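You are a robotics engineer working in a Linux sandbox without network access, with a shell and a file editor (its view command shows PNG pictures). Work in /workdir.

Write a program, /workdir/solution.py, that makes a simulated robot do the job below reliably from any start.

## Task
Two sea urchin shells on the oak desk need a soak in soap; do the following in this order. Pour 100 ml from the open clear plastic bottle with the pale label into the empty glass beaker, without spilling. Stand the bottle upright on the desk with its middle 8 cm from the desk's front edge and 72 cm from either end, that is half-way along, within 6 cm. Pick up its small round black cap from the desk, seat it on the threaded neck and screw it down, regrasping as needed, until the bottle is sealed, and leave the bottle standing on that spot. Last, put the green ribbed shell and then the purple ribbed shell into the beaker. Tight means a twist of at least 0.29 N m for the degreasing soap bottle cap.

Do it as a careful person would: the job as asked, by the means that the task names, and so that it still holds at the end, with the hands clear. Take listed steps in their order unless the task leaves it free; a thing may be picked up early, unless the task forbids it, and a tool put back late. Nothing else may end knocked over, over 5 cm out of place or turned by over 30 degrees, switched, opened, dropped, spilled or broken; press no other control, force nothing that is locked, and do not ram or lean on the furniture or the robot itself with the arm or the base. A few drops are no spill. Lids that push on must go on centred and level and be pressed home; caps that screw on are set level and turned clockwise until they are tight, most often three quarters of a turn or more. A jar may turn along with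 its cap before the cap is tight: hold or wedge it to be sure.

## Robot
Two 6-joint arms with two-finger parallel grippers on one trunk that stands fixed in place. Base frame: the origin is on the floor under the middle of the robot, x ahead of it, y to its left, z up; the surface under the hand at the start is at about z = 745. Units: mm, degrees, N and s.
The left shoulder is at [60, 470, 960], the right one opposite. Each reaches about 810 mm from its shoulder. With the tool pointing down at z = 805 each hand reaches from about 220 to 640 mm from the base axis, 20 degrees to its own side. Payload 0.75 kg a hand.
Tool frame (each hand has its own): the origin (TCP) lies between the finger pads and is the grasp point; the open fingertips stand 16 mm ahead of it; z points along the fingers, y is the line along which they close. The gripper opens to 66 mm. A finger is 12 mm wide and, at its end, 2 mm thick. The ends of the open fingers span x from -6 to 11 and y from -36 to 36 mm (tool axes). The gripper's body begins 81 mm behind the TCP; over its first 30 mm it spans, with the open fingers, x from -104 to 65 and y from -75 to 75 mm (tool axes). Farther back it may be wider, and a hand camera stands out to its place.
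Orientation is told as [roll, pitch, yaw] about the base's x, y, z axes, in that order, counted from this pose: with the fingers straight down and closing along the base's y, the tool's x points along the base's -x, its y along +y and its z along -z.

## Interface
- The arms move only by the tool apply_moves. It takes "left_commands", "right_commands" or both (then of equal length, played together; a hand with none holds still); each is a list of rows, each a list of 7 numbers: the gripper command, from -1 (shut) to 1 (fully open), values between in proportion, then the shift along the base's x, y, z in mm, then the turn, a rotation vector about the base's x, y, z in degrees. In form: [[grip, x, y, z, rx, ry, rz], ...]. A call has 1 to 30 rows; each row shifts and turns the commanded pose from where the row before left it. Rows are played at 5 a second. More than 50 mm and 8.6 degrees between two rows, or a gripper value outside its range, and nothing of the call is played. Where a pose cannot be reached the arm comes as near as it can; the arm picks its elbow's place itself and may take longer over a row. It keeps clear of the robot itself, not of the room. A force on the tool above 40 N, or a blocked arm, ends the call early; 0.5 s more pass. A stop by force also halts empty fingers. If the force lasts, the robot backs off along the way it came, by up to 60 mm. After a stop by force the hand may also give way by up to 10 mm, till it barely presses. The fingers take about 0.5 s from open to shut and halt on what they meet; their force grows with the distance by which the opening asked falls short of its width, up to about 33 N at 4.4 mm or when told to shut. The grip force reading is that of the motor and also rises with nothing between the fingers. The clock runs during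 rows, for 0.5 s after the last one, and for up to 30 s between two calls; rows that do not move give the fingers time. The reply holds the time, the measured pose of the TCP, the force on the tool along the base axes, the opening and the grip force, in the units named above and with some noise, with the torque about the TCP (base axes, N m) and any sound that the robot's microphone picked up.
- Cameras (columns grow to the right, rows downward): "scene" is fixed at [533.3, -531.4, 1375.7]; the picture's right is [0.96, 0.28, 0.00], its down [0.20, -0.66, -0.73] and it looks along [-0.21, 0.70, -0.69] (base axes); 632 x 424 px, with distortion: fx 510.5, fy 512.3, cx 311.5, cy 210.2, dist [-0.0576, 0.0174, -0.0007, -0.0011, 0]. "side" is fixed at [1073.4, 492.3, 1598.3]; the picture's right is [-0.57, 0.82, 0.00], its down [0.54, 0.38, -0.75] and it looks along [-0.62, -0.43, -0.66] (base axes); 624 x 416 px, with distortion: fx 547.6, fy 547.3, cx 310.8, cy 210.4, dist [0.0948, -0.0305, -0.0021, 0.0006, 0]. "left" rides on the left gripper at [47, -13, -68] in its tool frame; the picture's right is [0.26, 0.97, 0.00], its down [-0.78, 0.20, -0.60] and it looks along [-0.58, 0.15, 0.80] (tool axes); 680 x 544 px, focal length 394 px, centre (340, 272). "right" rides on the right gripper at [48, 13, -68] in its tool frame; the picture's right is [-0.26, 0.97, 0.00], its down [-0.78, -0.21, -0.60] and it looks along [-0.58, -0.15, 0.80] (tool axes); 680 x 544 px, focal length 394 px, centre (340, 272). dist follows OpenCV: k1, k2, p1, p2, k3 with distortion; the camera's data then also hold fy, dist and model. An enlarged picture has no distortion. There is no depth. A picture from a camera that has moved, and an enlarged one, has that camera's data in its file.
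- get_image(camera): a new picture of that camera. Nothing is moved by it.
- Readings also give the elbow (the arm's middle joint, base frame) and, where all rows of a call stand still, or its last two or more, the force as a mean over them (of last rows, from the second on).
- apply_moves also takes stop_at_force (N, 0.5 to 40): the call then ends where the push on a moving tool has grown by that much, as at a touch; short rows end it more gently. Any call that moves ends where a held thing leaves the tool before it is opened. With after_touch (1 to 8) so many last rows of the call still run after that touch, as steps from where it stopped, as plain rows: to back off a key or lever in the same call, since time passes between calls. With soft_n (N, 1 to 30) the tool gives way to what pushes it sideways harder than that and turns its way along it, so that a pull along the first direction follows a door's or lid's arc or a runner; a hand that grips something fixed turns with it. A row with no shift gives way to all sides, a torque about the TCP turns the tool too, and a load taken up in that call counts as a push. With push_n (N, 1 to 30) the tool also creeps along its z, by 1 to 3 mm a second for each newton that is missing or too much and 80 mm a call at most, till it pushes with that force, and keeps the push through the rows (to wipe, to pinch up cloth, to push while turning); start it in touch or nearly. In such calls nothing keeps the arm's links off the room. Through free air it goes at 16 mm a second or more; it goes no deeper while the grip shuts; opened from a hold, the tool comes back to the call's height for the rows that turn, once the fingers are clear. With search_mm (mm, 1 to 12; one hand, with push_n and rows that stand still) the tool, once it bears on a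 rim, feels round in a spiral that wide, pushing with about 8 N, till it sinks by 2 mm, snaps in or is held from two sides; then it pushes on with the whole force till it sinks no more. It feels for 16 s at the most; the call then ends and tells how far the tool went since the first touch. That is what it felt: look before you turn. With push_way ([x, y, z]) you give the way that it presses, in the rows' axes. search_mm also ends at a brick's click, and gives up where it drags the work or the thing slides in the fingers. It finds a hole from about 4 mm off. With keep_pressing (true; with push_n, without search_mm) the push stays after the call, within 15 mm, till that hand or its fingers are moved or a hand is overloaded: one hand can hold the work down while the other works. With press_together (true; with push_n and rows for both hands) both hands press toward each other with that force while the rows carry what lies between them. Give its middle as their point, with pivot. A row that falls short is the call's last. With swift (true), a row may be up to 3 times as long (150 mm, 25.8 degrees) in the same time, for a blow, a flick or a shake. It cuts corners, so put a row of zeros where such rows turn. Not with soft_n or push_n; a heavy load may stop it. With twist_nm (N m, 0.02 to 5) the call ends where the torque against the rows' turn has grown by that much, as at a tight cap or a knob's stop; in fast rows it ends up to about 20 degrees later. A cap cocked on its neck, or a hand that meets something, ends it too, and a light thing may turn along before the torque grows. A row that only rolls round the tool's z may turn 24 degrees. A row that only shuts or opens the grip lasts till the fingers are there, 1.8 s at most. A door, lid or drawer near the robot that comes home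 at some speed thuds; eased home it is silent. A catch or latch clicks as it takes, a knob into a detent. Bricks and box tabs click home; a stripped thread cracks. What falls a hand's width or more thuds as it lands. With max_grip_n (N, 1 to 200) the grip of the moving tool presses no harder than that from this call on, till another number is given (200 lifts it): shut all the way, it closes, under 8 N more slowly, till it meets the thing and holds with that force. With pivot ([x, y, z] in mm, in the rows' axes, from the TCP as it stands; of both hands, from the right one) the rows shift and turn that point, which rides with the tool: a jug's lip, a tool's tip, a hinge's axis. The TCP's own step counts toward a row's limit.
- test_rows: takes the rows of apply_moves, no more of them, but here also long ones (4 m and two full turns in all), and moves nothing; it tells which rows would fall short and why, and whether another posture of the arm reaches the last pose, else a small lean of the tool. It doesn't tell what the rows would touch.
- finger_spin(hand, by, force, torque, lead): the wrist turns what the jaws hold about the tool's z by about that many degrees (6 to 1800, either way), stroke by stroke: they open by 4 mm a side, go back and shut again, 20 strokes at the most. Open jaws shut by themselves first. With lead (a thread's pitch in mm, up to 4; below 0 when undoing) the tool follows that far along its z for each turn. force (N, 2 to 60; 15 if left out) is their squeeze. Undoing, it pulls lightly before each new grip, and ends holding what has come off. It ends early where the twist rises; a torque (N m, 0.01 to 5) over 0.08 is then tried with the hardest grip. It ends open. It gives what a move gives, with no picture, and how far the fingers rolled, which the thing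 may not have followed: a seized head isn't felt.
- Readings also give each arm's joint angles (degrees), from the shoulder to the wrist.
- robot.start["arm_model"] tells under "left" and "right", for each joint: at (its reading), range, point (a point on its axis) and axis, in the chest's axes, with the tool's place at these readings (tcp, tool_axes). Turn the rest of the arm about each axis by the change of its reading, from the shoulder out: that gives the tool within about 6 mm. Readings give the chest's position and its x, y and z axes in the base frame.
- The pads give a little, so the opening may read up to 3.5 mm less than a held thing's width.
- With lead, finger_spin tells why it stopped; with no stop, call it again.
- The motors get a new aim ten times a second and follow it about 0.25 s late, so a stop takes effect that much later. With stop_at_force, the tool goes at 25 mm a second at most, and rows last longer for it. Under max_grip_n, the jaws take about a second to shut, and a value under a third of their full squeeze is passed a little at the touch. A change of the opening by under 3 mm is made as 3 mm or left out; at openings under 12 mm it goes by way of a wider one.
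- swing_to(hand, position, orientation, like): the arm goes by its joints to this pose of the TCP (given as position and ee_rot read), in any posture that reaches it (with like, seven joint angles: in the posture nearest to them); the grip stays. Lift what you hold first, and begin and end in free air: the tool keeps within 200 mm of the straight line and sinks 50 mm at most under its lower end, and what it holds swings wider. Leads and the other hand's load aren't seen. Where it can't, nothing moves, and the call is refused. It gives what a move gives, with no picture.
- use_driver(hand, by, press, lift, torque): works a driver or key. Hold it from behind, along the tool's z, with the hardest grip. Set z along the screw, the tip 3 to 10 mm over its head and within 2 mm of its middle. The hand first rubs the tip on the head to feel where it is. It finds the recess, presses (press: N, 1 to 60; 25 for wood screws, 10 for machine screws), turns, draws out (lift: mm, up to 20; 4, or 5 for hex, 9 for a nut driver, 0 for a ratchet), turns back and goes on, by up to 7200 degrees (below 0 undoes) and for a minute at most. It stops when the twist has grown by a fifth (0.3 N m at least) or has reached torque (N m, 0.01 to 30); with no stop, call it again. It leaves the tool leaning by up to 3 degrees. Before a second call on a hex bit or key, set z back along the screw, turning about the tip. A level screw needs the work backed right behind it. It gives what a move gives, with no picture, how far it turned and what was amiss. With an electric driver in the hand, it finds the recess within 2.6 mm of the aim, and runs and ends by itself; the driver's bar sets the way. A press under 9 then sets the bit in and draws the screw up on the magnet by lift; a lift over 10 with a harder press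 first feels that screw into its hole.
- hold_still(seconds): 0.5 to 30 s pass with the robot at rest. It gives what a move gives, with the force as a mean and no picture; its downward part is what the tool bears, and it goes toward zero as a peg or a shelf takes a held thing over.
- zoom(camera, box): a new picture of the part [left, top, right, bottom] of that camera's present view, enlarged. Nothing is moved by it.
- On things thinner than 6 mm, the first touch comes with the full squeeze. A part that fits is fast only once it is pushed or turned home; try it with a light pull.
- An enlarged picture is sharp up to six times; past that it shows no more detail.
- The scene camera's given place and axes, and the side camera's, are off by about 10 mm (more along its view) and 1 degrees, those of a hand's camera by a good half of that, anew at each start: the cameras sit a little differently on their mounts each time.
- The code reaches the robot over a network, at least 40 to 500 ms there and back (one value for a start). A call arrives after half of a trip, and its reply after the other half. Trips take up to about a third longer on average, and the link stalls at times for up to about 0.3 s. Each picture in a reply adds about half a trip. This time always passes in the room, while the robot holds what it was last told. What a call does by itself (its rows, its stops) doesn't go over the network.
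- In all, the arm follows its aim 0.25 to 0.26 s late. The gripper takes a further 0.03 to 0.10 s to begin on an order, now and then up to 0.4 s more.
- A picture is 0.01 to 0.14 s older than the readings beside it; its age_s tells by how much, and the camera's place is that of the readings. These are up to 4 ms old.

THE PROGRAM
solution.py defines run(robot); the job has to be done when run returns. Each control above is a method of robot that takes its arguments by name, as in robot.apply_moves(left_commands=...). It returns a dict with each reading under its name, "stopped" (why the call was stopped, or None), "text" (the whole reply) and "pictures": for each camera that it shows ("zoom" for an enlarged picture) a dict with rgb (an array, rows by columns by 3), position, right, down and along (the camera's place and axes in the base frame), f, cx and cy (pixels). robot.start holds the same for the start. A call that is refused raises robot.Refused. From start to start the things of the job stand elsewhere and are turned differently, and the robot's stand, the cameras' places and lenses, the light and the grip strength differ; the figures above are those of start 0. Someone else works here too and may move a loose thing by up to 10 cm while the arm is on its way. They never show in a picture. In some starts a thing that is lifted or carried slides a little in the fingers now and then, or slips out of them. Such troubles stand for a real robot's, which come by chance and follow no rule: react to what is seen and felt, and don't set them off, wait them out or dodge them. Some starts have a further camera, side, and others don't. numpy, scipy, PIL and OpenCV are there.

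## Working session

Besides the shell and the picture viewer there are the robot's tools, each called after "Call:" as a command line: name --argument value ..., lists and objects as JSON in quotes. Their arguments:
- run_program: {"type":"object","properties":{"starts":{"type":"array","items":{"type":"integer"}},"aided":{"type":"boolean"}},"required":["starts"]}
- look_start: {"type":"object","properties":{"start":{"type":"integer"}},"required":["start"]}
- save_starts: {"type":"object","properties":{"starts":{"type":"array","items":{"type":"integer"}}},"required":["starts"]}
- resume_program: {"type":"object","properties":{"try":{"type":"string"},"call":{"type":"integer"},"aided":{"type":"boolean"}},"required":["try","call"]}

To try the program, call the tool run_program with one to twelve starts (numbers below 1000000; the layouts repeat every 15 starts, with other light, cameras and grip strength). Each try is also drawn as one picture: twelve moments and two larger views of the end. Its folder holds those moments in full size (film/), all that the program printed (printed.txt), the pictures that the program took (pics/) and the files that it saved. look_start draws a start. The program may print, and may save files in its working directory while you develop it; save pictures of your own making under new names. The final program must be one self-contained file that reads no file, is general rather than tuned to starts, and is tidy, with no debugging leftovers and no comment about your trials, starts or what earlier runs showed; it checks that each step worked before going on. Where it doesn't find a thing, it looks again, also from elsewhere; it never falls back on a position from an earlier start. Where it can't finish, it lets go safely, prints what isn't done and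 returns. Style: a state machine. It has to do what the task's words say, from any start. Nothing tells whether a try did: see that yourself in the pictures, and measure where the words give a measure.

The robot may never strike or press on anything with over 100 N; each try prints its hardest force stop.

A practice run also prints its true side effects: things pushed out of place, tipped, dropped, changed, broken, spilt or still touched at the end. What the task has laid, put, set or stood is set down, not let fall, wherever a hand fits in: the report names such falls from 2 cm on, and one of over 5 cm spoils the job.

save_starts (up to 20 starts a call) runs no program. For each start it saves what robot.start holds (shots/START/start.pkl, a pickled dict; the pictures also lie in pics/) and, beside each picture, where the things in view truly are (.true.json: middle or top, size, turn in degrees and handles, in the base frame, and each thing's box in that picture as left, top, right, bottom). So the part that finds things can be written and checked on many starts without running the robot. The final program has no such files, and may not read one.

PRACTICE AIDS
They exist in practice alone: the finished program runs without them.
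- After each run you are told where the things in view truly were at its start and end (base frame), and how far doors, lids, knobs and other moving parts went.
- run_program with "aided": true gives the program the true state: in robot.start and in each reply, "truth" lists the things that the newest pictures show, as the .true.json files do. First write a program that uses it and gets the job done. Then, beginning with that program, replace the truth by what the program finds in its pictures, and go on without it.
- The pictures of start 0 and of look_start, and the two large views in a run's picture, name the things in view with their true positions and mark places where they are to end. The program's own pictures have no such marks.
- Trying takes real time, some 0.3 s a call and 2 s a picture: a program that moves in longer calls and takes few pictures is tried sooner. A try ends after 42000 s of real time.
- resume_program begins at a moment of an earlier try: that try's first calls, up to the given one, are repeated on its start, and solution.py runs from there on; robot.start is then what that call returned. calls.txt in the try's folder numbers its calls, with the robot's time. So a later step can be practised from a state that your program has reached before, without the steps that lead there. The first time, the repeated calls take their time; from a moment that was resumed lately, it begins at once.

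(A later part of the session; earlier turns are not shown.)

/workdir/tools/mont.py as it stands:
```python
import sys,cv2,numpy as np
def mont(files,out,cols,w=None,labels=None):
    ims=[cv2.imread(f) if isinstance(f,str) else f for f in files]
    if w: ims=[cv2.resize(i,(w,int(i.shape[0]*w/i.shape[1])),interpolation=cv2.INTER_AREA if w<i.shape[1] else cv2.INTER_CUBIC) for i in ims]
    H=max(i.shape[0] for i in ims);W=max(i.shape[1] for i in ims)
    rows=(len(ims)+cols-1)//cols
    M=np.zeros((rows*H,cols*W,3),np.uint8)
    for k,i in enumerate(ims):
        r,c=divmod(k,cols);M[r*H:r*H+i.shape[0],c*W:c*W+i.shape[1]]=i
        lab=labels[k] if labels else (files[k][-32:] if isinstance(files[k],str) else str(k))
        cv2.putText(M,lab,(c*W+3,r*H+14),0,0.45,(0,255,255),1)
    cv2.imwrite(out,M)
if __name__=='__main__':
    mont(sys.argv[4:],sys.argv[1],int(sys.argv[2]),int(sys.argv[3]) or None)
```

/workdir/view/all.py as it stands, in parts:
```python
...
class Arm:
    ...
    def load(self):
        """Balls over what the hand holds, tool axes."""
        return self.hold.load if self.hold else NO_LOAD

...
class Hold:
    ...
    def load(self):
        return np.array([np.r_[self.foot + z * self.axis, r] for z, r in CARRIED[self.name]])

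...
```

```bash
cd /workdir; cat src/p88_shell.py src/p90_job.py dev/lib.py
```

```text
# ---------------------------------------------------------------------------
# Shells
# ---------------------------------------------------------------------------

RELEASE_PLAY = 5.0          # the fingers open by this much to let a shell go
RELAY_COST = 15.0
HOVER = 35.0                # a shell waits this far over the place where it is let go


def finger_points(opening):
    """Points along the outer edges of both fingers, tool axes."""
    table = np.array(FINGER[::-1], float)
    z = np.arange(-50.0, 17.0, 2.0)
    low, high, outer = (np.interp(z, table[:, 0], table[:, k]) for k in (1, 2, 4))
    return np.vstack([np.column_stack([x, side * (outer + opening / 2.0 - 33.0), z])
                      for x in (low, high) for side in (1.0, -1.0)])


def release_place(hold, axes, opening):
    """Where the tool, turned like axes, holds a shell lowest in the beaker's mouth; from
    the beaker's foot."""
    middle = axes @ (hold.foot + SHAPES[hold.name].height * hold.axis)
    fingers = finger_points(opening) @ axes.T - middle
    too_wide = np.hypot(fingers[:, 0], fingers[:, 1]) > Gauge.RADIUS - 3.0
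    return (SHAPES["beaker"].height + 2.0 - fingers[too_wide, 2].min()) * UP - middle


@dataclass
class Drop:
    cost: float
    axes: np.ndarray
    bend: float


def drops(world, arm, hold):
    """Ways for this arm to lower a shell into the beaker's mouth."""
    beaker = world.places["beaker"]
    azimuths, awkward = azimuths_for(arm, beaker)
    for dip, bend in itertools.product((90.0, 80.0, 70.0, 60.0, 50.0, 42.0), (1.0, -1.0)):
        axes = tool_axes(azimuths, dip)
        offset = release_place(hold, tool_axes(0.0, dip), 48.0)
        places = beaker + axis_turn(2, azimuths) @ offset
        joints = arm.kin.inverse(places[:, None] + np.array([0.0, HOVER])[:, None] * UP,
                                 axes[:, None], bend)
        costs = awkward + (90.0 - dip) / 4.0 + way_cost(
            world, arm, joints, opening=48.0, load=NO_LOAD, ignore=("beaker", hold.name))
        yield Drop(costs.min(), axes[costs.argmin()], bend)


def best_grasp(world, arm, name, foot):
    world = world.imagined(name, foot)
    return min((grasp_at(world, arm, hold, foot, extra) for hold, extra in fingertip_holds(name)),
               key=lambda way: way.cost)


@dataclass
class ShellWay:
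    cost: float
    grasp: Grasp
    relay: np.ndarray | None    # where the shell is first laid down for the other hand


def shell_ways(world, name):
    for arm, other in itertools.permutations(world.arms):
        grasp = best_grasp(world, arm, name, world.places[name])
        direct, second = (min(drop.cost for drop in drops(world, hand, grasp.hold))
                          for hand in (arm, other))
        yield ShellWay(grasp.cost + direct, grasp, None)
        if np.isfinite(grasp.cost) and second + RELAY_COST < direct:
            for foot in free_spots(world, name)[:5]:
                laying = grasp_at(world.imagined(name, foot), arm, grasp.hold, foot)
                cost = laying.cost + best_grasp(world, other, name, foot).cost + second
                yield ShellWay(grasp.cost + cost + RELAY_COST, grasp, foot)


def free_spots(world, name):
    """Bare places near the desk's front for a thing; those nearest to both arms first."""
    feet = world.desk.point(*grid(np.arange(-340.0, 121.0, 20.0), np.arange(60.0, 201.0, 20.0)))
    feet[:, 2] = world.top
    apart = np.min([level_distance(feet, foot) for other, foot in world.places.items()
                    if other != name], axis=0)
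    reach = np.max([level_distance(feet, arm.kin.shoulder) for arm in world.arms], axis=0)
    cost = reach + 2.0 * (130.0 - apart).clip(0.0)
    return feet[[k for k in np.argsort(cost) if apart[k] > 75.0]]


# ---------------------------------------------------------------------------
# The job
# ---------------------------------------------------------------------------

SHELLS = ("green shell", "purple shell")
SPOT_PLAY = 24.0            # the bottle may be stood this far off the spot, to be in reach
SPOT_LIMIT = 42.0           # found farther off than this, it is stood anew


class Job(Handler):
    """The state machine. Each state is a method that gives the name of the next one, or
    raises a Setback; then the hands recover and the state is tried again."""

    # Where a state needs a thing in the hand: the state that fetches it.
    FETCHED_BY = {"aim_bottle": "take_bottle", "pour": "take_bottle",
                  "stand_bottle": "take_bottle", "seat_cap": "take_cap",
                  "pass_shell": "take_shell", "drop_shell": "take_shell"}
    MOST_SETBACKS = 5       # in any one state

    def __init__(self, robot):
        super().__init__(robot)
        self.to_do = ["pour the soap", "stand the bottle on its spot", "screw the cap down",
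                      *(f"put the {name} into the beaker" for name in SHELLS)]
        self.shells = list(SHELLS)
        self.foot = None        # where the bottle is to stand
        self.holder = None      # the arm that steadies the bottle
        self.pouring = self.cap_way = self.capping = self.relay = None

    def run(self, state="survey"):
        setbacks, trouble = collections.Counter(), None
        while state != "done":
            try:
                if trouble:
                    state = self.recover(state, trouble)
                self.checkpoint(state)
                state, trouble = getattr(self, state)(), None
            except Setback as setback:
                print(f"Setback in {state}: {setback}")
                log(f"SETBACK in {state}: {setback}")
                trouble = setback
                setbacks[state] += 1
                if setbacks[state] >= self.MOST_SETBACKS:
                    return self.give_up()
        print("The job is done.")

    @property
    def carrier(self):
        return next((arm for arm in self.arms if arm.hold), None)

    def tick_off(self, step):
        self.to_do = [other for other in self.to_do if other != step]

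    def recover(self, state, trouble):
        """Clears the empty hands away, finds what is missing, and gives the state to go on in."""
        missing = trouble.name if isinstance(trouble, Missing) and state != "screw_cap" else None
        carrier = self.carrier
        if carrier and carrier.hold.name == missing:
            self.withdraw(carrier)
        elif state == "aim_bottle" and self.pouring:
            self.pouring.swing(0.0)
        if missing == "bottle":
            self.holder = None
        if state != "pour" or not self.carrier:
            for arm in self.arms:
                if not arm.hold and arm is not self.holder:
                    self.withdraw(arm)
        if missing:
            self.search(missing, busy=[arm for arm in self.arms if arm.hold or arm is self.holder])
        return state if self.carrier else self.FETCHED_BY.get(state, state)

    def give_up(self):
        """Sets down what is held, clears the hands and tells what is not done."""
        carrier = self.carrier
        if carrier:
            with contextlib.suppress(Setback):
                if self.pouring:
                    self.pouring.swing(0.0)
                spots = free_spots(self.world, carrier.hold.name)
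                ways = [grasp_at(self.world, carrier, carrier.hold, foot) for foot in spots]
                best = int(np.argmin([way.cost for way in ways]))
                self.set_down(carrier, spots[best], ways[best].azimuth)
        for arm in sorted(self.arms, key=lambda arm: arm is self.holder):
            with contextlib.suppress(Setback):
                self.withdraw(arm)
        print("Not done: " + "; ".join(self.to_do))

    def survey(self):
        """Calibrates the arms, and finds the things and the desk."""
        self.calibrate()
        self.find_things()
        self.find_desk()
        for name in SHAPES:
            if name not in self.world.places:
                self.search(name)
        return "take_bottle"

    def choose_foot(self):
        """Where, close to the asked spot, both hands can work on the bottle best."""
        spot = np.r_[self.world.desk.spot[:2], self.world.top]
        feet = np.vstack([spot, spot + circle(SPOT_PLAY, 8)])
        costs = [min((way.cost for way in cap_ways(self.world, foot)), default=np.inf)
                 + 0.12 * level_distance(foot, spot) for foot in feet]
        return feet[np.argmin(costs)]

    def take_bottle(self):
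        world, ways = self.world, []
        foot, self.foot = world.places["bottle"], self.choose_foot()
        to_pour = "pour the soap" in self.to_do
        for arm, hold in itertools.product(self.arms, pouring_holds()):
            cost = grasp_at(world.imagined("bottle", self.foot), arm, hold, self.foot).cost
            if to_pour:
                cost += min((way.cost for way in pour_ways(world, arm, hold, foot)), default=np.inf)
            ways.append(grasp_at(world, arm, hold, foot, cost))
        way = cheapest(ways, "take the bottle")
        if to_pour:
            self.locate("beaker", way.arm)
        self.pick_up(way)
        self.ring("lifted", way.arm)
        return "aim_bottle" if to_pour else "stand_bottle"

    def aim_bottle(self):
        arm = self.carrier
        pourings = (Pouring(self, arm, way)
                    for way in pour_ways(self.world, arm, arm.hold, arm.pose[0]))
        self.pouring = next((pouring for pouring in pourings if pouring.watchable()), None)
        if self.pouring is None:
            raise Setback("there is no way to pour")
        self.pouring.aim()
        return "pour"

    def pour(self):
        self.pouring.fill()
        self.pouring.swing(0.0)
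        self.keep("gend", self.pouring.picture()); log("end read", self.pouring.gauge.read(self.kept["gend"])); self.kept["bk"] = self.pouring.beaker; self.ring("poured", self.carrier)
        print(f"Poured {self.pouring.content:.0f} ml.")
        self.tick_off("pour the soap")
        self.park(self.pouring.watcher)
        self.pouring = None
        return "stand_bottle"

    def stand_bottle(self):
        arm = self.carrier
        way = cheapest([grasp_at(self.world, arm, arm.hold, self.foot)], "stand the bottle")
        self.set_down(arm, self.foot, way.azimuth)
        self.park(arm)
        return "steady_bottle"

    def steady_bottle(self):
        """One hand takes hold of the standing bottle, after the other has measured its place."""
        places = self.world.places
        ways = [way for way in cap_ways(self.world, places["bottle"]) if np.isfinite(way.cost)]
        if not ways or level_distance(places["bottle"], self.world.desk.spot) > SPOT_LIMIT:
            return "take_bottle"
        self.cap_way = way = cheapest(ways, "cap the bottle")
        log("cap way", way.cost, way.steadying.arm.name, way.steadying.azimuth, way.hold.axis, way.hold.bend, way.stroke[[0, -1]])
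        holder = way.steadying.arm
        self.locate("bottle", self.other(holder))
        seen = places["bottle"]
        self.park(self.other(holder))
        self.grasp(way.steadying)
        log("holder less capper", places["bottle"] - seen, way.steadying.hold.point(holder.pose) - seen)
        if level_distance(places["bottle"], seen) < 7.0:
            places["bottle"] = np.r_[seen[:2], places["bottle"][2]]
        self.holder = holder
        self.tick_off("stand the bottle on its spot")
        return "take_cap"

    def take_cap(self):
        if self.holder is None:
            return "steady_bottle"
        capper = self.other(self.holder)
        way = grasp_at(self.world, capper, copy.copy(self.cap_way.hold), self.world.places["cap"],
                       crowd=self.world.crowd(capper))
        self.pick_up(cheapest([way], "take the cap"))
        return "seat_cap"

    def seat_cap(self):
        capping = Capping(self, self.carrier, self.cap_way.stroke)
        capping.seat()
        self.capping = capping
        return "screw_cap"

    def screw_cap(self):
        self.capping.screw()
        self.tick_off("screw the cap down")
        return "free_bottle"

    def free_bottle(self):
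        for arm in (self.other(self.holder), self.holder):
            self.withdraw(arm)
        self.holder = None
        return "take_shell"

    def take_shell(self):
        way = cheapest(shell_ways(self.world, self.shells[0]), f"take the {self.shells[0]}")
        arm, self.relay = way.grasp.arm, way.relay
        log("shell way", self.shells[0], arm.name, way.cost, way.grasp.hold.axis, way.relay)
        self.park(self.other(arm))
        if self.relay is None:
            self.locate("beaker", arm)
        self.pick_up(way.grasp)
        return "drop_shell" if self.relay is None else "pass_shell"

    def pass_shell(self):
        """Lays the shell down within the other hand's reach."""
        arm = self.carrier
        way = cheapest([grasp_at(self.world, arm, arm.hold, self.relay)], "lay the shell down")
        self.set_down(arm, self.relay, way.azimuth)
        return "take_shell"

    def drop_shell(self):
        arm, places = self.carrier, self.world.places
        hold, opening = arm.hold, arm.width + RELEASE_PLAY
        drop = cheapest(drops(self.world, arm, hold), "reach the beaker")
        offset = release_place(hold, drop.axes, opening + 1.0)
        self.go(arm, arm.kin.inverse(places["beaker"] + offset + HOVER * UP, drop.axes, drop.bend),
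                within=2.0)
        self.check_hold(arm)
        places["beaker"] = self.confirm("beaker", [self.look(arm)])
        place = places["beaker"] + offset
        self.ease(arm, place + 18.0 * UP, drop.axes)
        self.confirm("beaker", [self.look(arm)])
        self.ease(arm, place, drop.axes)
        self.check_hold(arm)
        arm.hold = None
        self.set_grip(arm, opening)
        self.glide(arm, place + HOVER * UP, speed=8.0, rest=2)
        self.set_grip(arm, FULL_OPENING)
        self.keep("after" + hold.name[0], self.look(arm))
        self.tick_off(f"put the {self.shells.pop(0)} into the beaker")
        return "take_shell" if self.shells else "clear_hands"

    def clear_hands(self):
        for arm in self.arms:
            self.park(arm)
        return "done"


def run(robot):
    Job(robot).run()
import glob,pickle,sys,os
exec(compile(''.join(open(f).read() for f in sorted(glob.glob('/workdir/src/p*.py'))),'/workdir/view/all.py','exec'))
open('/workdir/view/all.py','w').write(''.join(open(f).read() for f in sorted(glob.glob('/workdir/src/p*.py'))))
np.set_printoptions(suppress=True,linewidth=200,precision=2)

import warnings; warnings.simplefilter('ignore')
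sys.path.insert(0,'/workdir/tools')
from mont import mont
LAY={0:(-135,(488,92),(459,-39),(625,99),(566,170),(450,-164),(523,-81)),1:(-90,(380,210),(397,89),(510,349),(380,320),(506,-53),(555,114)),2:(-135,(488,92),(430,-4),(547,20),(566,170),(349,-168),(503,-81)),3:(-90,(330,210),(419,256),(510,262),(330,320),(444,22),(445,124)),4:(-90,(380,160),(449,250),(534,135),(380,270),(458,-26),(425,85)),5:(-90,(380,160),(373,69),(525,296),(380,270),(463,88),(518,150)),6:(-135,(488,21),(439,-120),(601,-107),(566,99),(438,-282),(522,-185)),7:(-90,(380,210),(393,246),(525,279),(380,320),(475,21),(554,42)),8:(-90,(380,160),(431,148),(541,299),(380,270),(528,-48),(463,44)),9:(-90,(430,160),(496,107),(587,247),(430,270),(471,0),(546,-20)),10:(-90,(330,210),(390,48),(433,253),(330,320),(487,0),(428,143)),11:(-135,(382,-85),(427,-188),(521,-63),(460,-7),(337,-248),(418,-291)),12:(-135,(488,21),(392,-66),(606,-68),(566,99),(405,-285),(535,-176)),13:(-90,(330,160),(384,169),(501,187),(330,270),(433,-16),(511,99)),14:(-90,(330,210),(323,75),(461,258),(330,320),(420,58),(497,110))}
NAMES=['goal','bottle','beaker','cap','green shell','purple shell']
def true_xy(s,name): return np.array(LAY[s%15][1+NAMES.index(name)],float)
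def load_cal(s):
    arms,V,*_=pickle.load(open(f'/workdir/runs/006_start{s}/cal.pkl','rb'))
    for v in V: v.place()
    return arms,V
def fake_world(s):
    st=pickle.load(open(f'/workdir/shots/{s%15}/start.pkl','rb'))
    arms=[Arm(n,st) for n in ('left','right')]
    for a in arms: a.motor=a.home.copy()
    w=World(arms)
    w.places={n:np.r_[true_xy(s,n),745.] for n in NAMES[1:]}
    w.desk=Desk(np.r_[true_xy(s,'goal'),745.],heading(LAY[s%15][0]+90.))
    return arms,w
_LOG=[None]
def log(*a):
    if _LOG[0] is None: _LOG[0]=open('out.txt','w') if not os.getcwd().endswith('dev') else sys.stdout
    print(*a,file=_LOG[0],flush=True)
def load_run(path):
    key,arms,world,views,pairs,cov=pickle.load(open(path,'rb'))
    for v in views: v.tones=None
    return arms,world,views
def dev_crew(robot,cls=None):
    """a crew with the cached calibration of this start"""
    c=(cls or Crew)(robot)
    key=np.r_[robot.start['left_position'],robot.start['right_position']]
    for path in sorted(glob.glob('/workdir/dev/cache/*.pkl')):
        k,zs,places,top,spot,inward,s=pickle.load(open(path,'rb'))
        if np.abs(k-key).max()<1.0:
            for a,(z,m,e) in zip(c.arms,zs): a.zero,a.mount,a.extra_lead=z,m,e
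            c.world.places,c.world.top,c.world.desk=places,top,Desk(spot,inward)
            c.s=s
            for a in c.arms: c.park(a)
            return c
    raise RuntimeError('no cache')
def save(name,view):
    rgb=view.rgb if hasattr(view,'rgb') else view
    cv2.imwrite(name,rgb[...,::-1])
def truth(reply,*words):
    return [(t['name'],t.get('centre'),{k:v for k,v in t.items() if k not in('name','centre','size','box','yaw','foot_top_z')}) for t in reply.get('truth',[]) if any(w in t['name'] for w in words)]
def _keep(self,name,view):
    self.__dict__.setdefault('kept',{})[name]=view; view.tones=None
    save(name+'.png',view); pickle.dump(self.kept,open('kept.pkl','wb'))
def _tr(self,word):
    if 'truth' not in self.robot.start: return ''
    out={}
    for cam in ('scene','left'):
        for t in self.robot.get_image(camera=cam).get('truth',[]):
            if word in t['name']: out[tuple(t['centre'])]={k:v for k,v in t.items() if k not in('name','centre','size','box','foot_top_z')}
        if out: break
    return out
Crew.keep=_keep; Crew.tr=_tr
class Counting:
    def __init__(s,r,n=0): s._r=r; s.count=n
    def __getattr__(s,k):
        v=getattr(s._r,k)
        if k in('start','Refused'): return v
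        def f(**a):
            s.count+=1; r=v(**a)
            if r.get('sound') or 'ound' in r.get('text','').replace('around',''): log('SOUND',s.count,r['text'][-160:].replace('\n',' '))
            return r
        return f
def _checkpoint(self,state):
    self.pause(0.5)
    log('##',state,'call',self.robot.count,'t %.0f'%self.reply['t'])
    r,k,cal=self.robot,self.__dict__.pop('kept',{}),self.calibration; self.robot=None; self.calibration=None
    pickle.dump((self,state,r.count),open('cp_%.2f.pkl'%self.reply['t'],'wb')); self.robot,self.kept,self.calibration=r,k,cal
def _ring(self,tag,arm):
    t=self.tr('soap bottle'); c=arm.hold.point(arm.pose,79.)
    if t:
        k=min(t,key=lambda k:np.linalg.norm(c-k)); ax=arm.pose[1]@arm.hold.axis
        log('truth',tag,np.array(k)-c,'tilt',t[k]['tilt'],'vs %.0f'%np.degrees(np.arccos(ax[2])),'w',arm.width)
    v=self.look(arm); self.keep('own'+tag,v); self.kept['hold'+tag]=(copy.copy(arm.hold),arm.pose)
Job.checkpoint=_checkpoint; Crew.ring=_ring
def _keep(self,name,view):
    self.__dict__.setdefault('kept',{})[name]=view; view.tones=None
Crew.keep=_keep
def dev_run(robot,cached=True,state='take_bottle',prep=None):
    import traceback
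    c=None
    try:
        if robot.start['t']>0:
            path=sorted(glob.glob('/workdir/runs/*/cp_%.2f.pkl'%robot.start['t']))[-1]
            c,state,n=pickle.load(open(path,'rb')); c.robot=Counting(robot,n)
        else:
            try: assert cached; c=dev_crew(Counting(robot),Job)
            except (RuntimeError,AssertionError): c=Job(Counting(robot)); state='survey'
        if prep: state=prep(c) or state
        c.run(state)
        if 'truth' not in robot.start: pass
    except Exception: log(traceback.format_exc()[-900:]); print('EXC')
    pickle.dump(getattr(c,'kept',{}),open('kept.pkl','wb')); log('END')
```

```bash
cd /workdir; ls runs | tail -30; cat solution.py; ls runs/019_start30; tail -30 runs/019_start30/out.txt | cut -c1-250; cat runs/019_start30/printed.txt | cut -c1-400 | tail
```

```text
008_start11
008_start12
008_start2
008_start6
009_start1
010_start1
011_start1
012_start1
013_start0
013_start1
013_start4
013_start6
014_start1
015_start1
016_start1
017_start1
018_start1
019_start20
019_start21
019_start22
019_start23
019_start24
019_start25
019_start26
019_start27
019_start28
019_start29
019_start30
019_start32
020_start1
import sys; sys.path.insert(0,'/workdir/dev')
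from lib import *
def run(robot):
    c=Crew(robot); L,R=c.arms
    def tail(): 
        t=c.reply['text']; return t[t.index('chest axes'):].split('\n',1)[-1][:420] if '\n' in t[t.index('chest axes'):] else ''
    def swing(a,q):
        m=q-a.zero; o=m+a.lead(m,np.sign(m-a.motor)); p,ax=a.kin.forward(o); t0=c.reply['t']
        try: c.call('swing_to',hand=a.name,position=p.tolist(),orientation=Rotation.from_matrix(ax@TOOL_DOWN.T).as_euler('xyz',degrees=True).tolist(),like=a.kin.to_reading(o))
        except Setback as e: log('REF',e); return
        a.order=o; log(' swing',q,'err',a.joints-q,'dt %.1f'%(c.reply['t']-t0),a.force,c.reply['stopped'],tail())
    c.park(L); c.park(R)
    tests=[([-20,-10,110,0,15,0],[-20,-10,110,0,-15,0]),
           ([-20,-10,110,40,15,-30],[-20,-10,110,40,-15,-30]),
           ([-25,-5,115,10,-15,10],[-20,-12,110,-30,15,-30]),
           ([-25,-5,115,-40,-15,40],[-10,-12,100,-20,15,20]),
           ([-25,-5,115,-4,-4,2],[-20,-12,110,-45,15,-30])]
    for a,b in tests:
        a,b=np.array(a,float),np.array(b,float)
        swing(L,a)
        for speed in (30,):
            t0=c.reply['t']
            try: c.follow(L,[b],speed=speed,rest=2)
            except Setback as e: log('SB',e)
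            log('follow',b,'err',L.joints-b,'dt %.1f'%(c.reply['t']-t0),L.force,tail()); L.resync()
        swing(L,b); swing(L,a)
        q=a+[3,0,0,0,0,0]; c.follow(L,[q],rest=2); log(' after',L.joints-q)
    swing(L,L.home); swing(L,np.array([-30,10,110,60,-30,-100.])); swing(L,L.home)
    log([k for k in c.reply])
calls.txt
cp_1.20.pkl
cp_132.20.pkl
cp_165.50.pkl
cp_222.00.pkl
cp_302.60.pkl
cp_321.60.pkl
cp_338.70.pkl
cp_366.10.pkl
film
film.png
kept.pkl
out.txt
pics
printed.txt
solution.py
## aim_bottle call 66 t 166
truth carried [-2.08 -0.56  1.98] tilt 0 vs 0 w 53.6
spot beaker 1 [624.1   99.15 838.7 ] 0.26 0.57 1.0
watcher sees [-1.45 -1.25  0.  ]
truth tilted [-2.12 -0.04  2.27] tilt 69 vs 70 w 53.6
confirm beaker 1 [-0.2 -0.2  0. ] 0.77 1.0
backdrop 114.603134
## pour call 96 t 222
first gush 91.0 [25, 50, 57, 57]
tip 91.0 7.5 94.0 3 [86, 98, 94, 94]
tip 94.6 6.8 92.6 1 [95]
tip 94.6 7.5 92.6 1 [100, 103, 103]
end read 100.8525
truth poured [-1.91 -0.45  1.53] tilt 0 vs 1 w 53.6
## stand_bottle call 168 t 303
## steady_bottle call 175 t 322
cap way 24.147855653785584 right 72.71360830873408 [-0.53  0.   -0.85] 1.0 [ -21.99 -111.99]
SETBACK in steady_bottle: the left arm was stopped: stopped in row 6 (left hand): the force on the tool passed its limit at 119 N (the readings are from after the stop); the commanded pose is now the measured one
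## steady_bottle call 182 t 339
cap way 24.147855653785584 right 72.71360830873408 [-0.53  0.   -0.85] 1.0 [ -21.99 -111.99]
spot bottle 1 [485.1   88.72 886.3 ] 0.42 0.71 1.0
spot bottle 1 [483.45  86.52 886.3 ] 0.34 0.67 1.0
SETBACK in steady_bottle: apply_moves was refused: row 1 steps farther than a row can; nothing moved
## steady_bottle call 195 t 366
cap way 23.998195591007814 right 72.75601109782572 [-0.53  0.   -0.85] 1.0 [ -22.16 -112.16]
spot bottle 1 [484.9   88.27 886.3 ] 0.34 0.72 1.0
SETBACK in steady_bottle: apply_moves was refused: row 1 steps farther than a row can; nothing moved
SETBACK in steady_bottle: apply_moves was refused: row 1 steps farther than a row can; nothing moved
SETBACK in steady_bottle: apply_moves was refused: row 1 steps farther than a row can; nothing moved
END
Poured 103 ml.
Setback in steady_bottle: the left arm was stopped: stopped in row 6 (left hand): the force on the tool passed its limit at 119 N (the readings are from after the stop); the commanded pose is now the measured one
Setback in steady_bottle: apply_moves was refused: row 1 steps farther than a row can; nothing moved
Setback in steady_bottle: apply_moves was refused: row 1 steps farther than a row can; nothing moved
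Setback in steady_bottle: apply_moves was refused: row 1 steps farther than a row can; nothing moved
Setback in steady_bottle: apply_moves was refused: row 1 steps farther than a row can; nothing moved
Not done: stand the bottle on its spot; screw the cap down; put the green shell into the beaker; put the purple shell into the beaker
```

```bash
cd /workdir; cat runs/020*/out.txt runs/020*/printed.txt | cut -c1-700 | head -60; cat dev/t_g2.py dev/t_rep.py
```

```text
 swing [-20. -10. 110.   0.  15.   0.] err [ 0.15  0.02 -0.3  -0.61  0.6   0.9 ] dt 2.6 [0.1 1.  6.2] None 
follow [-20. -10. 110.   0. -15.   0.] err [-0.11  0.06 -0.12  0.    0.09  0.1 ] dt 2.3 [13.18 -6.38  4.15] 
 swing [-20. -10. 110.   0. -15.   0.] err [-0.01  0.04 -0.09 -0.7  -0.    0.5 ] dt 1.0 [12.4 -3.6  2.4] None 
 swing [-20. -10. 110.   0.  15.   0.] err [ 0.01  0.06  0.04  0.5  -0.48 -0.5 ] dt 1.6 [12.4 -6.1  1.7] None 
 after [ 0.22  0.05 -0.21 -0.5  -0.11  0.6 ]
 swing [-20. -10. 110.  40.  15. -30.] err [ 0.18  0.1  -0.03 -0.7  -0.02  0.7 ] dt 1.7 [14.1 -5.1  5.2] None 
follow [-20. -10. 110.  40. -15. -30.] err [-0.39  0.08 -0.29 -0.3   0.2   0.6 ] dt 2.3 [11.58 -7.34  2.92] 
 swing [-20. -10. 110.  40. -15. -30.] err [ 0.02  0.07 -0.17  0.3  -0.09 -0.2 ] dt 1.0 [11.5 -7.7  3.6] None 
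 swing [-20. -10. 110.  40.  15. -30.] err [-0.18  0.06  0.04  0.8  -0.48 -0.9 ] dt 1.5 [12.4 -6.1  0.4] None 
 after [-0.16  0.01  0.02  0.2   0.12 -0.1 ]
 swing [-25.  -5. 115.  10. -15.  10.] err [ 0.23 -0.04  0.01  0.71 -0.11 -0.6 ] dt 1.5 [ 0.8 -0.9  7. ] None 
follow [-20. -12. 110. -30.  15. -30.] err [-0.01  0.32 -0.03 -0.1  -0.21  0.  ] dt 4.0 [ 0.58 -3.36 -7.47] 
 swing [-20. -12. 110. -30.  15. -30.] err [ 0.01  0.12  0.06 -0.2  -0.07  0.5 ] dt 0.9 [10.4 -3.4 -0.6] None 
 swing [-25.  -5. 115.  10. -15.  10.] err [ 0.01  0.03 -0.12 -0.9   0.2   1.  ] dt 1.7 [-1.3 -0.8  6.8] None 
 after [-0.35  0.   -0.16 -0.8  -0.02  0.9 ]
 swing [-25.  -5. 115. -40. -15.  40.] err [ 0.13  0.03 -0.07  0.3   0.1   0.1 ] dt 1.9 [12.8 -5.6 -2. ] None 
follow [-10. -12. 100. -20.  15.  20.] err [ 0.02  0.45 -0.01 -0.2  -0.31  0.3 ] dt 2.3 [ 1.13 -3.39 -7.85] 
 swing [-10. -12. 100. -20.  15.  20.] err [ 0.05  0.27  0.01 -0.19 -0.2   0.3 ] dt 0.9 [11.9 -1.7  1.4] None 
 swing [-25.  -5. 115. -40. -15.  40.] err [ 0.25  0.01 -0.15  0.51  0.3  -0.3 ] dt 1.5 [2.6 0.7 5.9] None 
 after [ 0.24 -0.12  0.04  0.9  -0.08 -0.7 ]
 swing [-25.  -5. 115.  -4.  -4.   2.] err [-0.01  0.05 -0.07 -1.8  -0.09  1.6 ] dt 1.6 [-11.6   4.3  -3.9] None 
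follow [-20. -12. 110. -45.  15. -30.] err [-0.33  0.08 -0.04  1.19 -0.41 -1.2 ] dt 3.8 [ 1.74 -4.18 -6.11] 
 swing [-20. -12. 110. -45.  15. -30.] err [-0.1   0.08 -0.05  0.2  -0.32 -0.1 ] dt 0.9 [12.  -7.   2.3] None 
 swing [-25.  -5. 115.  -4.  -4.   2.] err [-0.12  0.01 -0.18 -4.6   0.11  4.4 ] dt 1.8 [2.3 0.  7.8] None 
 after [-0.11 -0.05  0.16 -2.   -0.11  1.9 ]
 swing [  2.36 -22.03 104.51   0.    97.53   2.36] err [-0.07  0.28 -0.17  0.1  -0.04 -0.16] dt 2.9 [ 1.8 -0.4 -9. ] None 
 swing [ -30.   10.  110.   60.  -30. -100.] err [-0.13  0.05  0.77 -0.1  -0.1   0.2 ] dt 3.8 [-12.5   6.6   0.4] None 
 swing [  2.36 -22.03 104.51   0.    97.53   2.36] err [-0.25  0.15  0.02  0.31 -0.22 -0.06] dt 3.4 [ 2.  -0.4 -8.2] None 
['stopped', 'text', 't', 'left_position', 'left_ee_rot', 'left_force', 'left_moment', 'left_width', 'left_gripper_force', 'left_joint angles', 'left_elbow', 'right_position', 'right_ee_rot', 'right_force', 'right_moment', 'right_width', 'right_gripper_force', 'right_joint angles', 'right_elbow', 'chest position', 'chest axes', 'pictures']
from t_rep import *
def kept(run): return pickle.load(open(f'/workdir/runs/{run}/kept.pkl','rb'))
def gviews(k): return [k[n] for n in k if n[0]=='g' and n[1:].isdigit()]
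def crop(v,bk,z0=-12,z1=70):
    p=v.project(np.vstack([circle(42.,24)+bk+z*UP for z in (z0,z1)])); a=np.maximum(p.min(0).astype(int),0); b=p.max(0).astype(int)
    return v.rgb[a[1]:b[1],a[0]:b[0]]
def rect(v,bk,scale=3.):
    """the picture laid on an upright plane through the beaker's axis"""
    s=unit((bk-v.origin)*[1,1,0]); u=np.cross(s,UP)
    z,x=np.meshgrid(np.arange(75,-25,-1/scale),np.arange(-45,45,1/scale),indexing='ij')
    return cv2.remap(v.rgb,v.project(bk+x[...,None]*u+z[...,None]*UP).astype(np.float32),None,cv2.INTER_LINEAR)
if __name__=='__main__':
    rows=[]
    for s in (29,22,24,26):
        k=kept(f'019_start{s}'); g=gviews(k); bk=k['bk']
        print(s,'elev %.0f dist %.0f'%(np.degrees(np.arcsin(unit(k['gref'].origin-bk-30*UP)[2])),np.linalg.norm(k['gref'].origin-bk)))
        rows.append(np.hstack([rect(v,bk) for v in (k['gref'],g[3],g[len(g)*2//3],g[-1],k['gend'])]))
    save('/workdir/view/m.png',np.vstack(rows))
from lib import *
import lib
def load(run,t=None,state=None,nth=0):
    out=[]
    for p in sorted(glob.glob(f'/workdir/runs/{run}/cp_*.pkl'),key=lambda p:float(p.split('cp_')[1][:-4])):
        c,st,n=pickle.load(open(p,'rb'))
        if (t is None or abs(c.reply['t']-t)<1.5) and (state is None or st==state): out.append(c)
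    return out[nth]
class Stop(Exception): pass
if __name__=='__main__':
    c=load('019_start30',321.6)
    def send(self,arm,orders,rest=0,**o):
        print(arm.name,'from',arm.joints); print(np.c_[orders,arm.kin.forward(orders)[0]][:12].round(0)); raise Stop
    Job.send=send
    try: c.steady_bottle()
    except Stop: pass
    for run,t in (('019_start30',338.7),('019_start30',366),('019_start20',617),('019_start23',599),('019_start25',643)):
        c=load(run,t)
        for a in c.arms: print(run,t,a.name,'order',a.order.round(0),'motor',a.motor.round(0))
    print(c.arms[0].kin.limits.T)
```

```bash
cd /workdir; sed -n 170,200p runs/019_start30/calls.txt | cut -c1-260; cat dev/t_rep2.py dev/t_rep3.py
```

```text
170 310.4 s apply_moves
171 312.9 s apply_moves
172 315.5 s apply_moves
173 318.1 s apply_moves
174 320.3 s apply_moves
175 321.6 s hold_still
176 323.9 s apply_moves
177 325.5 s apply_moves
178 328.1 s apply_moves
179 330.4 s apply_moves
180 332.0 s apply_moves
181 337.4 s apply_moves
182 338.7 s hold_still
183 343.6 s apply_moves
184 343.9 s get_image
185 348.6 s apply_moves
186 350.1 s apply_moves
187 355.9 s apply_moves
188 356.2 s get_image
189 359.7 s apply_moves
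190 361.6 s apply_moves
191 363.6 s apply_moves
192 364.8 s apply_moves
193 366.1 s hold_still
194 371.2 s apply_moves
195 371.6 s get_image
196 376.3 s apply_moves
197 377.9 s apply_moves
198 379.8 s apply_moves
199 381.7 s apply_moves
200 383.6 s apply_moves
from t_rep import *
def show(c,way,tag):
    w=c.world; arm,hold=way.arm,way.hold
    p,ax=hold.pose(w.places[hold.name],way.azimuth); q=arm.kin.inverse(p-APPROACH*ax[:,2],ax,hold.bend)
    print(tag,arm.name,'cost %.1f az %.0f'%(way.cost,way.azimuth),hold.axis,'q',q.round(0),'room',w.room(arm,q[None],crowd=w.crowd(arm)),w.room(arm,q[None],low=True),w.room(arm,q[None],ignore=(hold.name,)),'now',w.room(arm,arm.joints[None],crowd=w.crowd(arm)))
for run,st,n in (('019_start28','take_bottle',0),('019_start29','take_bottle',1),('019_start25','take_shell',0)):
    c=load(run,state=st,nth=n)
    def pick(self,way): show(self,way,run); raise Stop
    Job.pick_up=pick; Job.locate=lambda *a:None; Job.park=lambda *a:None
    print({k:v.round(0) for k,v in c.world.places.items()})
    try: getattr(c,st)()
    except Stop: pass
for run in ('019_start24','019_start29','019_start26'):
    c=load(run,state='steady_bottle'); w=c.world
    spot=np.r_[w.desk.spot[:2],w.top]; feet=np.vstack([spot,spot+circle(24.,8)])
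    print(run,'foot',c.foot-spot,w.places['bottle']-spot,[round(min((x.cost for x in cap_ways(w,f)),default=np.inf),1) for f in feet])
c=load('019_start26',state='take_cap'); w=c.world; L,R=c.arms
print(w.places,R.joints,c.cap_way.hold.axis,c.cap_way.steadying.azimuth,grasp_at(w,L,c.cap_way.hold,w.places['cap']).cost,grasp_at(w,L,c.cap_way.hold,w.places['cap'],crowd=w.crowd(L)).cost)
from t_rep import *
for run in ('019_start24','019_start29'):
    c=load(run,state='steady_bottle'); w=c.world; L,R=c.arms; foot=w.places['bottle']
    print(run,w.top,{k:v.round(0).tolist() for k,v in w.places.items()})
    for arm in (R,L):
      for st in steadying_holds():
        az,cost=approaches(w,arm,st,foot)
        p,ax=st.pose(foot,az[:,None]); q=arm.kin.inverse(p-np.linspace(0,APPROACH,4)[:,None]*ax[...,2],ax,st.bend)
        room=w.room(arm,q,low=True,opening=66.,load=NO_LOAD,ignore=('bottle',)).min(axis=1)
        ok=np.isfinite(cost)
        print(arm.name,'az',az[ok].round(0),'cost',cost[ok].round(0)); 
        if arm is R: print('   room',[(int(a),int(r),int(e)) for a,r,e in zip(az,room,np.nan_to_num(q[:,0,2])) if e>20])
    print([(round(x.cost),x.steadying.arm.name) if np.isfinite(x.cost) else x.steadying.arm.name[0] for x in cap_ways(w,foot)])
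```

```bash
cd /workdir; ls shots/0 shots/0/pics; python tools/mont.py view/m.png 4 500 $(for s in 0 1 2 3 4 5 6 7 8 9 10 11 12 13 14; do ls shots/$s/pics/*scene.png; done); python - <<'E'
import json,glob
for s in (0,9,14):
    seen={}
    for f in glob.glob(f'/workdir/shots/{s}/pics/*.true.json'):
        d=json.load(open(f))
        for t in (d if isinstance(d,list) else d.get('things',d.get('truth',[]))): seen[t['name']]=t
    print(s)
    for n,t in seen.items(): print('  ',n,t.get('centre',t.get('top')),t.get('size'),t.get('yaw'))
E
```

```text
shots/0:
pics
start.pkl

shots/0/pics:
000_left.json
000_left.png
000_left.true.json
000_right.json
000_right.png
000_right.true.json
000_scene.json
000_scene.png
000_scene.true.json
000_side.json
000_side.png
000_side.true.json
0
   degreasing soap bottle [459.0, -39.0, 824.0] [60.0, 60.0, 158.0] 43.0
   lab beaker [625.0, 99.0, 792.0] [75.0, 71.0, 95.0] -152.0
   desk top [672.0, -92.0, 745.0] [1400.0, 640.0] -135.0
   sea urchin shell [523.0, -81.0, 757.0] [43.0, 43.0, 25.0] 39.0
   degreasing soap bottle cap [566.0, 170.0, 753.0] [34.0, 34.0, 16.0] -135.0
   mouse mat [339.0, -410.0, 746.0] [270.0, 300.0, 3.0] -139.0
   computer mouse [389.0, -431.0, 767.0] [63.0, 112.0, 38.0] -65.0
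   keyboard [658.0, -156.0, 753.0] [420.0, 125.0, 16.0] -134.0
9
   degreasing soap bottle [496.0, 107.0, 824.0] [60.0, 60.0, 158.0] -128.0
   lab beaker [587.0, 247.0, 792.0] [75.0, 71.0, 95.0] -141.0
   desk top [690.0, 160.0, 745.0] [1400.0, 640.0] -90.0
   sea urchin shell [546.0, -20.0, 757.0] [43.0, 43.0, 25.0] -138.0
   degreasing soap bottle cap [430.0, 270.0, 753.0] [34.0, 34.0, 16.0] -90.0
14
   degreasing soap bottle [323.0, 75.0, 824.0] [60.0, 60.0, 158.0] 89.0
   lab beaker [461.0, 258.0, 792.0] [75.0, 71.0, 95.0] 29.0
   desk top [590.0, 210.0, 745.0] [1400.0, 640.0] -90.0
   sea urchin shell [497.0, 110.0, 757.0] [43.0, 43.0, 25.0] -126.0
   degreasing soap bottle cap [330.0, 320.0, 753.0] [34.0, 34.0, 16.0] -90.0
   folded invoice [385.0, 505.0, 745.0] None None
   mouse mat [580.0, -250.0, 746.0] [270.0, 300.0, 3.0] -94.0
   leaflet [460.0, 585.0, 745.0] None None
   computer mouse [630.0, -230.0, 767.0] [63.0, 112.0, 38.0] -20.0
   earbud case lid [339.0, 700.0, 765.0] None None
```

View /workdir/view/m.png

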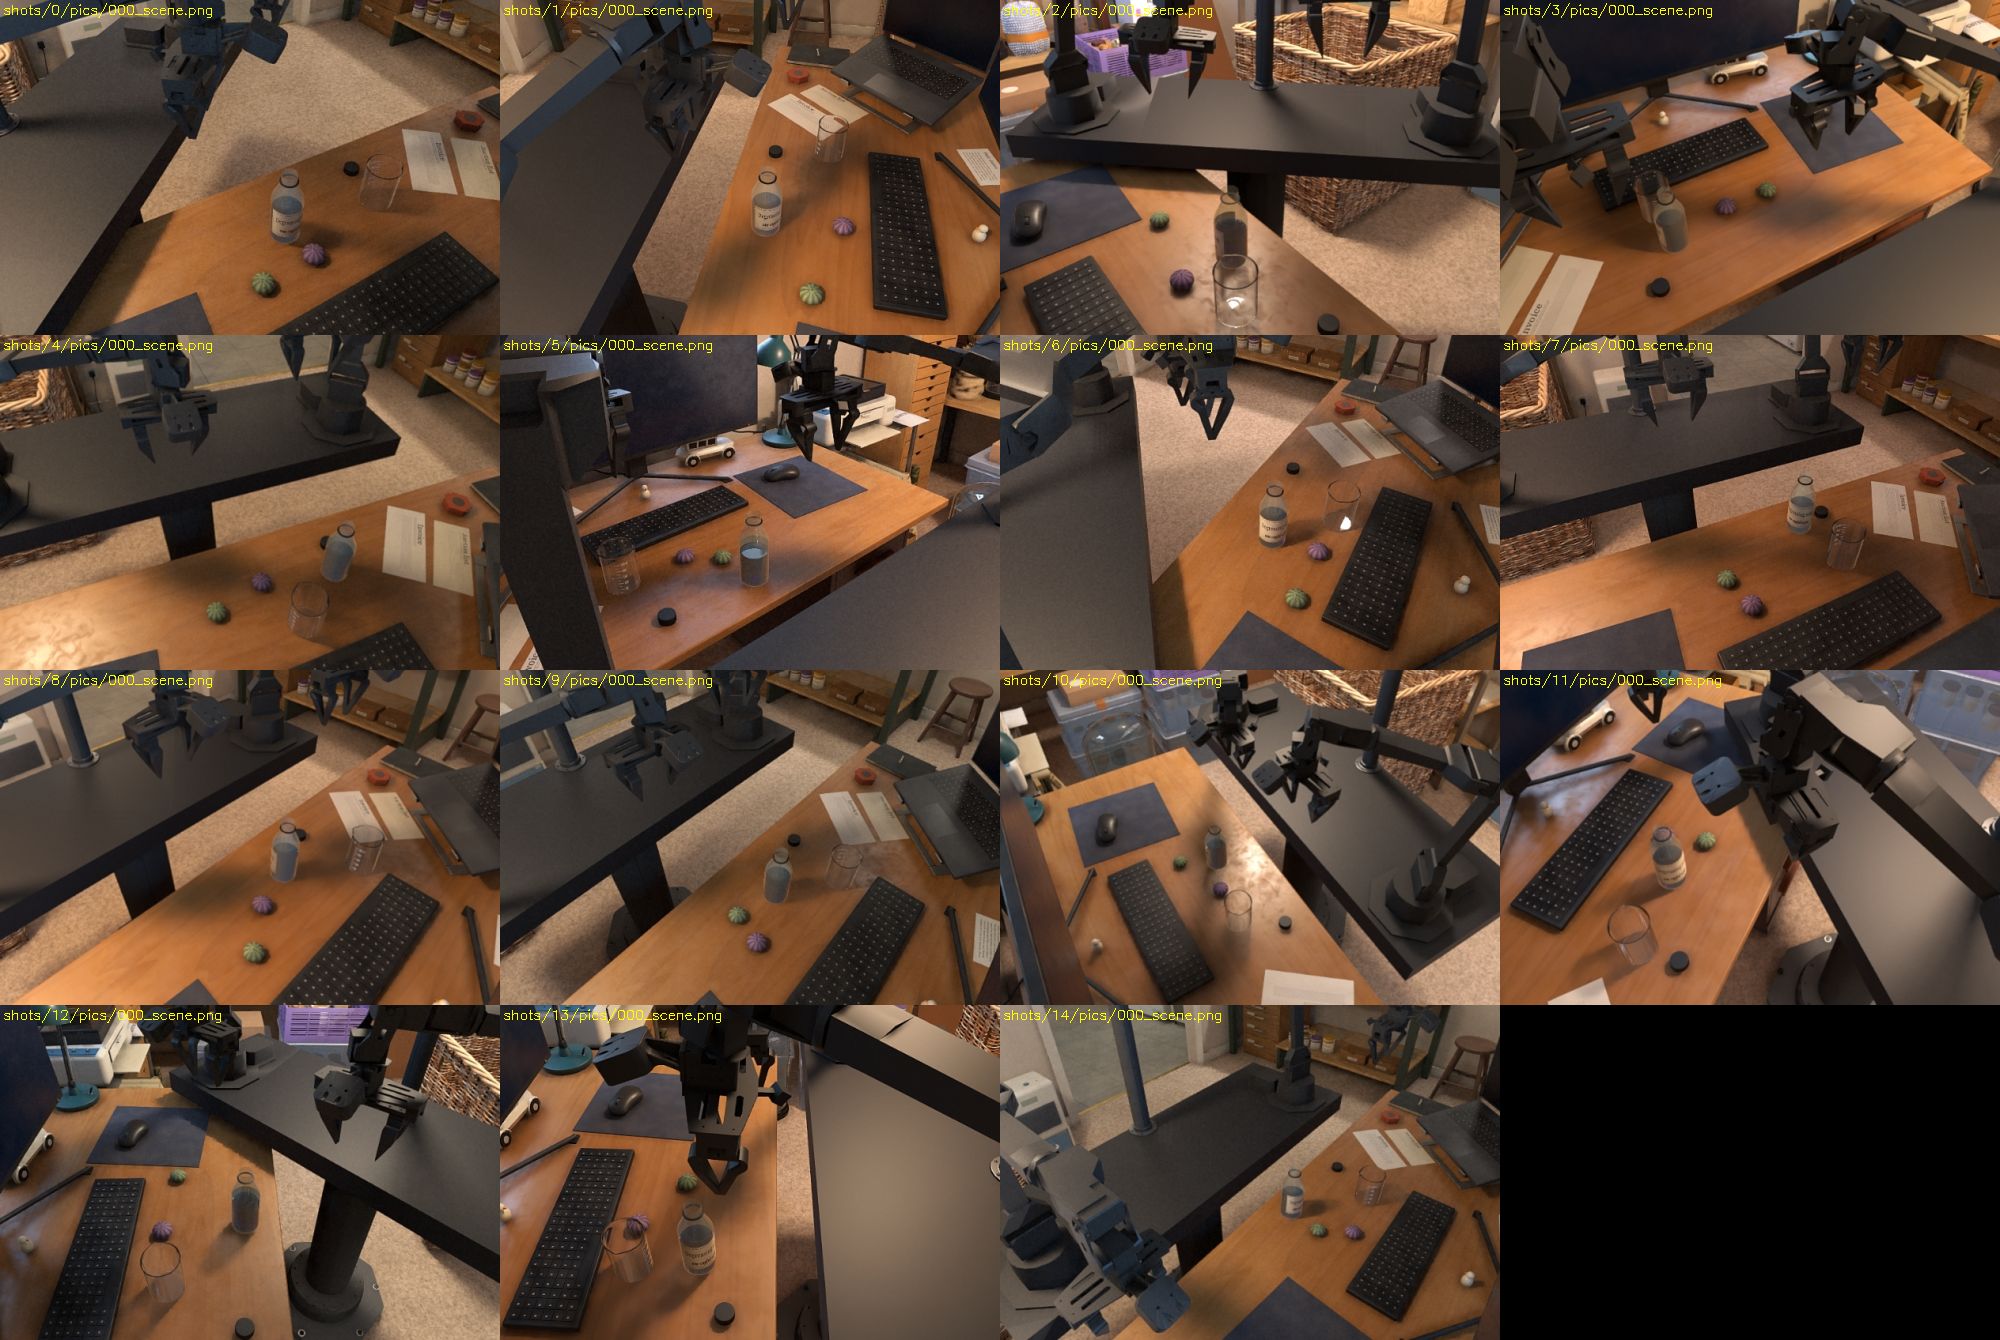

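```bash
cd /workdir; grep -n "" runs/019_start25/out.txt | sed -n '/## steady_bottle/,$p' | cut -c1-220 | head -80; ls runs/019_start25/pics | tail -50 | tr '\n' ' '; ls runs/019_start25/film
```

```text
33:## steady_bottle call 165 t 302
34:cap way 19.374835148344623 right 72.95964705730994 [-0.28  0.   -0.96] 1.0 [ -54.81 -144.81]
35:spot bottle 1 [329.96 201.65 887.35] 0.33 0.59 1.0
36:spot bottle 1 [329.11 201.15 887.35] 0.27 0.62 1.0
37:confirm bottle 1 [-0.2   1.46 -2.5 ] 0.53 1.0
38:confirm bottle 2 [ 0.7  1.5 -2.3] 0.59 2.0
39:confirm bottle 1 [-0.33 -0.13  0.53] 0.51 1.0
40:squeeze bottle 55.7 24.2
41:holder less capper [-0.15  1.   -2.3 ] [-0.77  1.26 -3.55]
42:## take_cap call 189 t 353
43:spot cap 1 [333.42 318.43 751.59] 1.39 0.40 1.0
44:confirm cap 1 [0.47 0.07 0.35] 0.37 1.0
45:confirm cap 1 [ 1.07 -0.62  0.  ] 0.41 1.0
46:confirm cap 1 [-0.08 -0.19  0.11] 0.44 1.0
47:squeeze cap 61.5 2.4
48:SETBACK in take_cap: the cap is not between the fingers
49:spot cap 1 [333.55 318.55 751.59] 1.38 0.45 1.0
50:## take_cap call 217 t 406
51:spot cap 1 [333.52 318.32 751.59] 1.39 0.41 1.0
52:spot cap 1 [422.2  253.43 751.59] 1.00 0.15 1.0
53:confirm cap 1 [ 0.21 -0.2   0.38] 0.40 1.0
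54:confirm cap 1 [ 0.77 -0.83  0.  ] 0.44 1.0
55:confirm cap 1 [ 0.06 -0.05  0.1 ] 0.45 1.0
56:squeeze cap 65.7 0.0
57:SETBACK in take_cap: the cap is not between the fingers
58:spot cap 1 [333.6  318.45 751.59] 1.38 0.44 1.0
59:## take_cap call 247 t 461
60:spot cap 1 [333.47 318.52 751.59] 1.39 0.41 1.0
61:confirm cap 1 [ 0.14 -0.28  0.38] 0.40 1.0
62:confirm cap 1 [ 0.77 -0.92  0.  ] 0.44 1.0
63:confirm cap 1 [-0.01 -0.12  0.11] 0.44 1.0
64:squeeze cap 32.5 14.9
65:## seat_cap call 266 t 498
66:cap in hand [0.6  0.77 2.4 ] 0.50 0.6
67:cap in hand [  4.12  -3.   -11.33] 0.23 0.6
68:neck [ 2.4 -1.7  0. ] 0.27 1.0
69:over t 516 [0.42 0.04 3.14] az -55 w 32.5 None {(328.0, 202.0, 825.0): {'yaw': 30.0, 'tilt': 1}, (328.0, 203.0, 915.0): {'yaw': -86.0, 'tilt': 0}}
70:seated t 519 [  0.4   -0.59 -10.25] az -55 w 32.3 None {(328.0, 202.0, 824.0): {'yaw': 31.0, 'tilt': 1}, (327.0, 203.0, 902.0): {'yaw': -81.0, 'tilt': 1}}
71:## screw_cap call 280 t 521
72:squeeze cap 32.1 25.1
73:15:-0.02 30:0.00 45:0.02 60:0.09 75:0.08 90:0.10
74:turned t 539 [ -0.52  -2.5  -11.37] az -144 w 32.1 None {(331.0, 200.0, 824.0): {'yaw': 31.0, 'tilt': 0}, (331.0, 200.0, 901.0): {'yaw': -170.0, 'tilt': 0}}
75:squeeze cap 32.5 25.2
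76:105:0.02 120:0.04 135:0.06 150:0.06 165:0.13 180:0.12
77:turned t 558 [  0.57  -2.22 -11.95] az -144 w 32.6 None {(330.0, 199.0, 824.0): {'yaw': 33.0, 'tilt': 0}, (330.0, 199.0, 900.0): {'yaw': 100.0, 'tilt': 1}}
78:squeeze cap 32.1 24.6
79:195:-0.03 210:-0.00 225:0.00 240:0.05 255:0.46 260:0.58
80:turned t 578 [  1.91  -2.57 -12.42] az -133 w 32.1 None {(331.0, 199.0, 824.0): {'yaw': 33.0, 'tilt': 0}, (331.0, 199.0, 899.0): {'yaw': 22.0, 'tilt': 0}}
81:## free_bottle call 318 t 582
82:## take_shell call 330 t 610
83:shell way green shell left 4.114523061735686 [-0.41  0.   -0.91] None
84:spot beaker 1 [435.75 248.45 839.05] 0.21 0.43 1.0
85:spot green shell 1 [488.1   -2.88 757.73] 0.77 0.22 1.0
86:SETBACK in take_shell: the left arm has no free way
87:## take_shell call 346 t 643
88:shell way green shell left 4.187070446537327 [-0.41  0.   -0.91] None
89:SETBACK in take_shell: apply_moves was refused: row 1 steps farther than a row can; nothing moved
90:SETBACK in take_shell: apply_moves was refused: row 1 steps farther than a row can; nothing moved
91:SETBACK in take_shell: apply_moves was refused: row 1 steps farther than a row can; nothing moved
92:SETBACK in take_shell: apply_moves was refused: row 1 steps farther than a row can; nothing moved
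93:END
197_left.json 197_left.png 202_right.json 202_right.png 206_right.json 206_right.png 212_right.json 212_right.png 225_left.json 225_left.png 229_left.json 229_left.png 233_left.json 233_left.png 250_left.json 250_left.png 255_left.json 255_left.png 258_left.json 258_left.png 266_left.json 266_left.png 282_left.json 282_left.png 288_left.json 288_left.png 291_left.json 291_left.png 294_left.json 294_left.png 306_left.json 306_left.png 309_left.json 309_left.png 316_scene.json 316_scene.png 318_scene.json 318_scene.png 331_scene.json 331_scene.png 342_scene.json 342_scene.png 354_scene.json 354_scene.png 356_left.json 356_left.png 374_left.json 374_left.png 377_left.json 377_left.png 00_0s.png
01_33s.png
02_71s.png
03_99s.png
04_161s.png
05_187s.png
06_253s.png
07_301s.png
08_420s.png
09_516s.png
10_610s.png
11_651s.png
```

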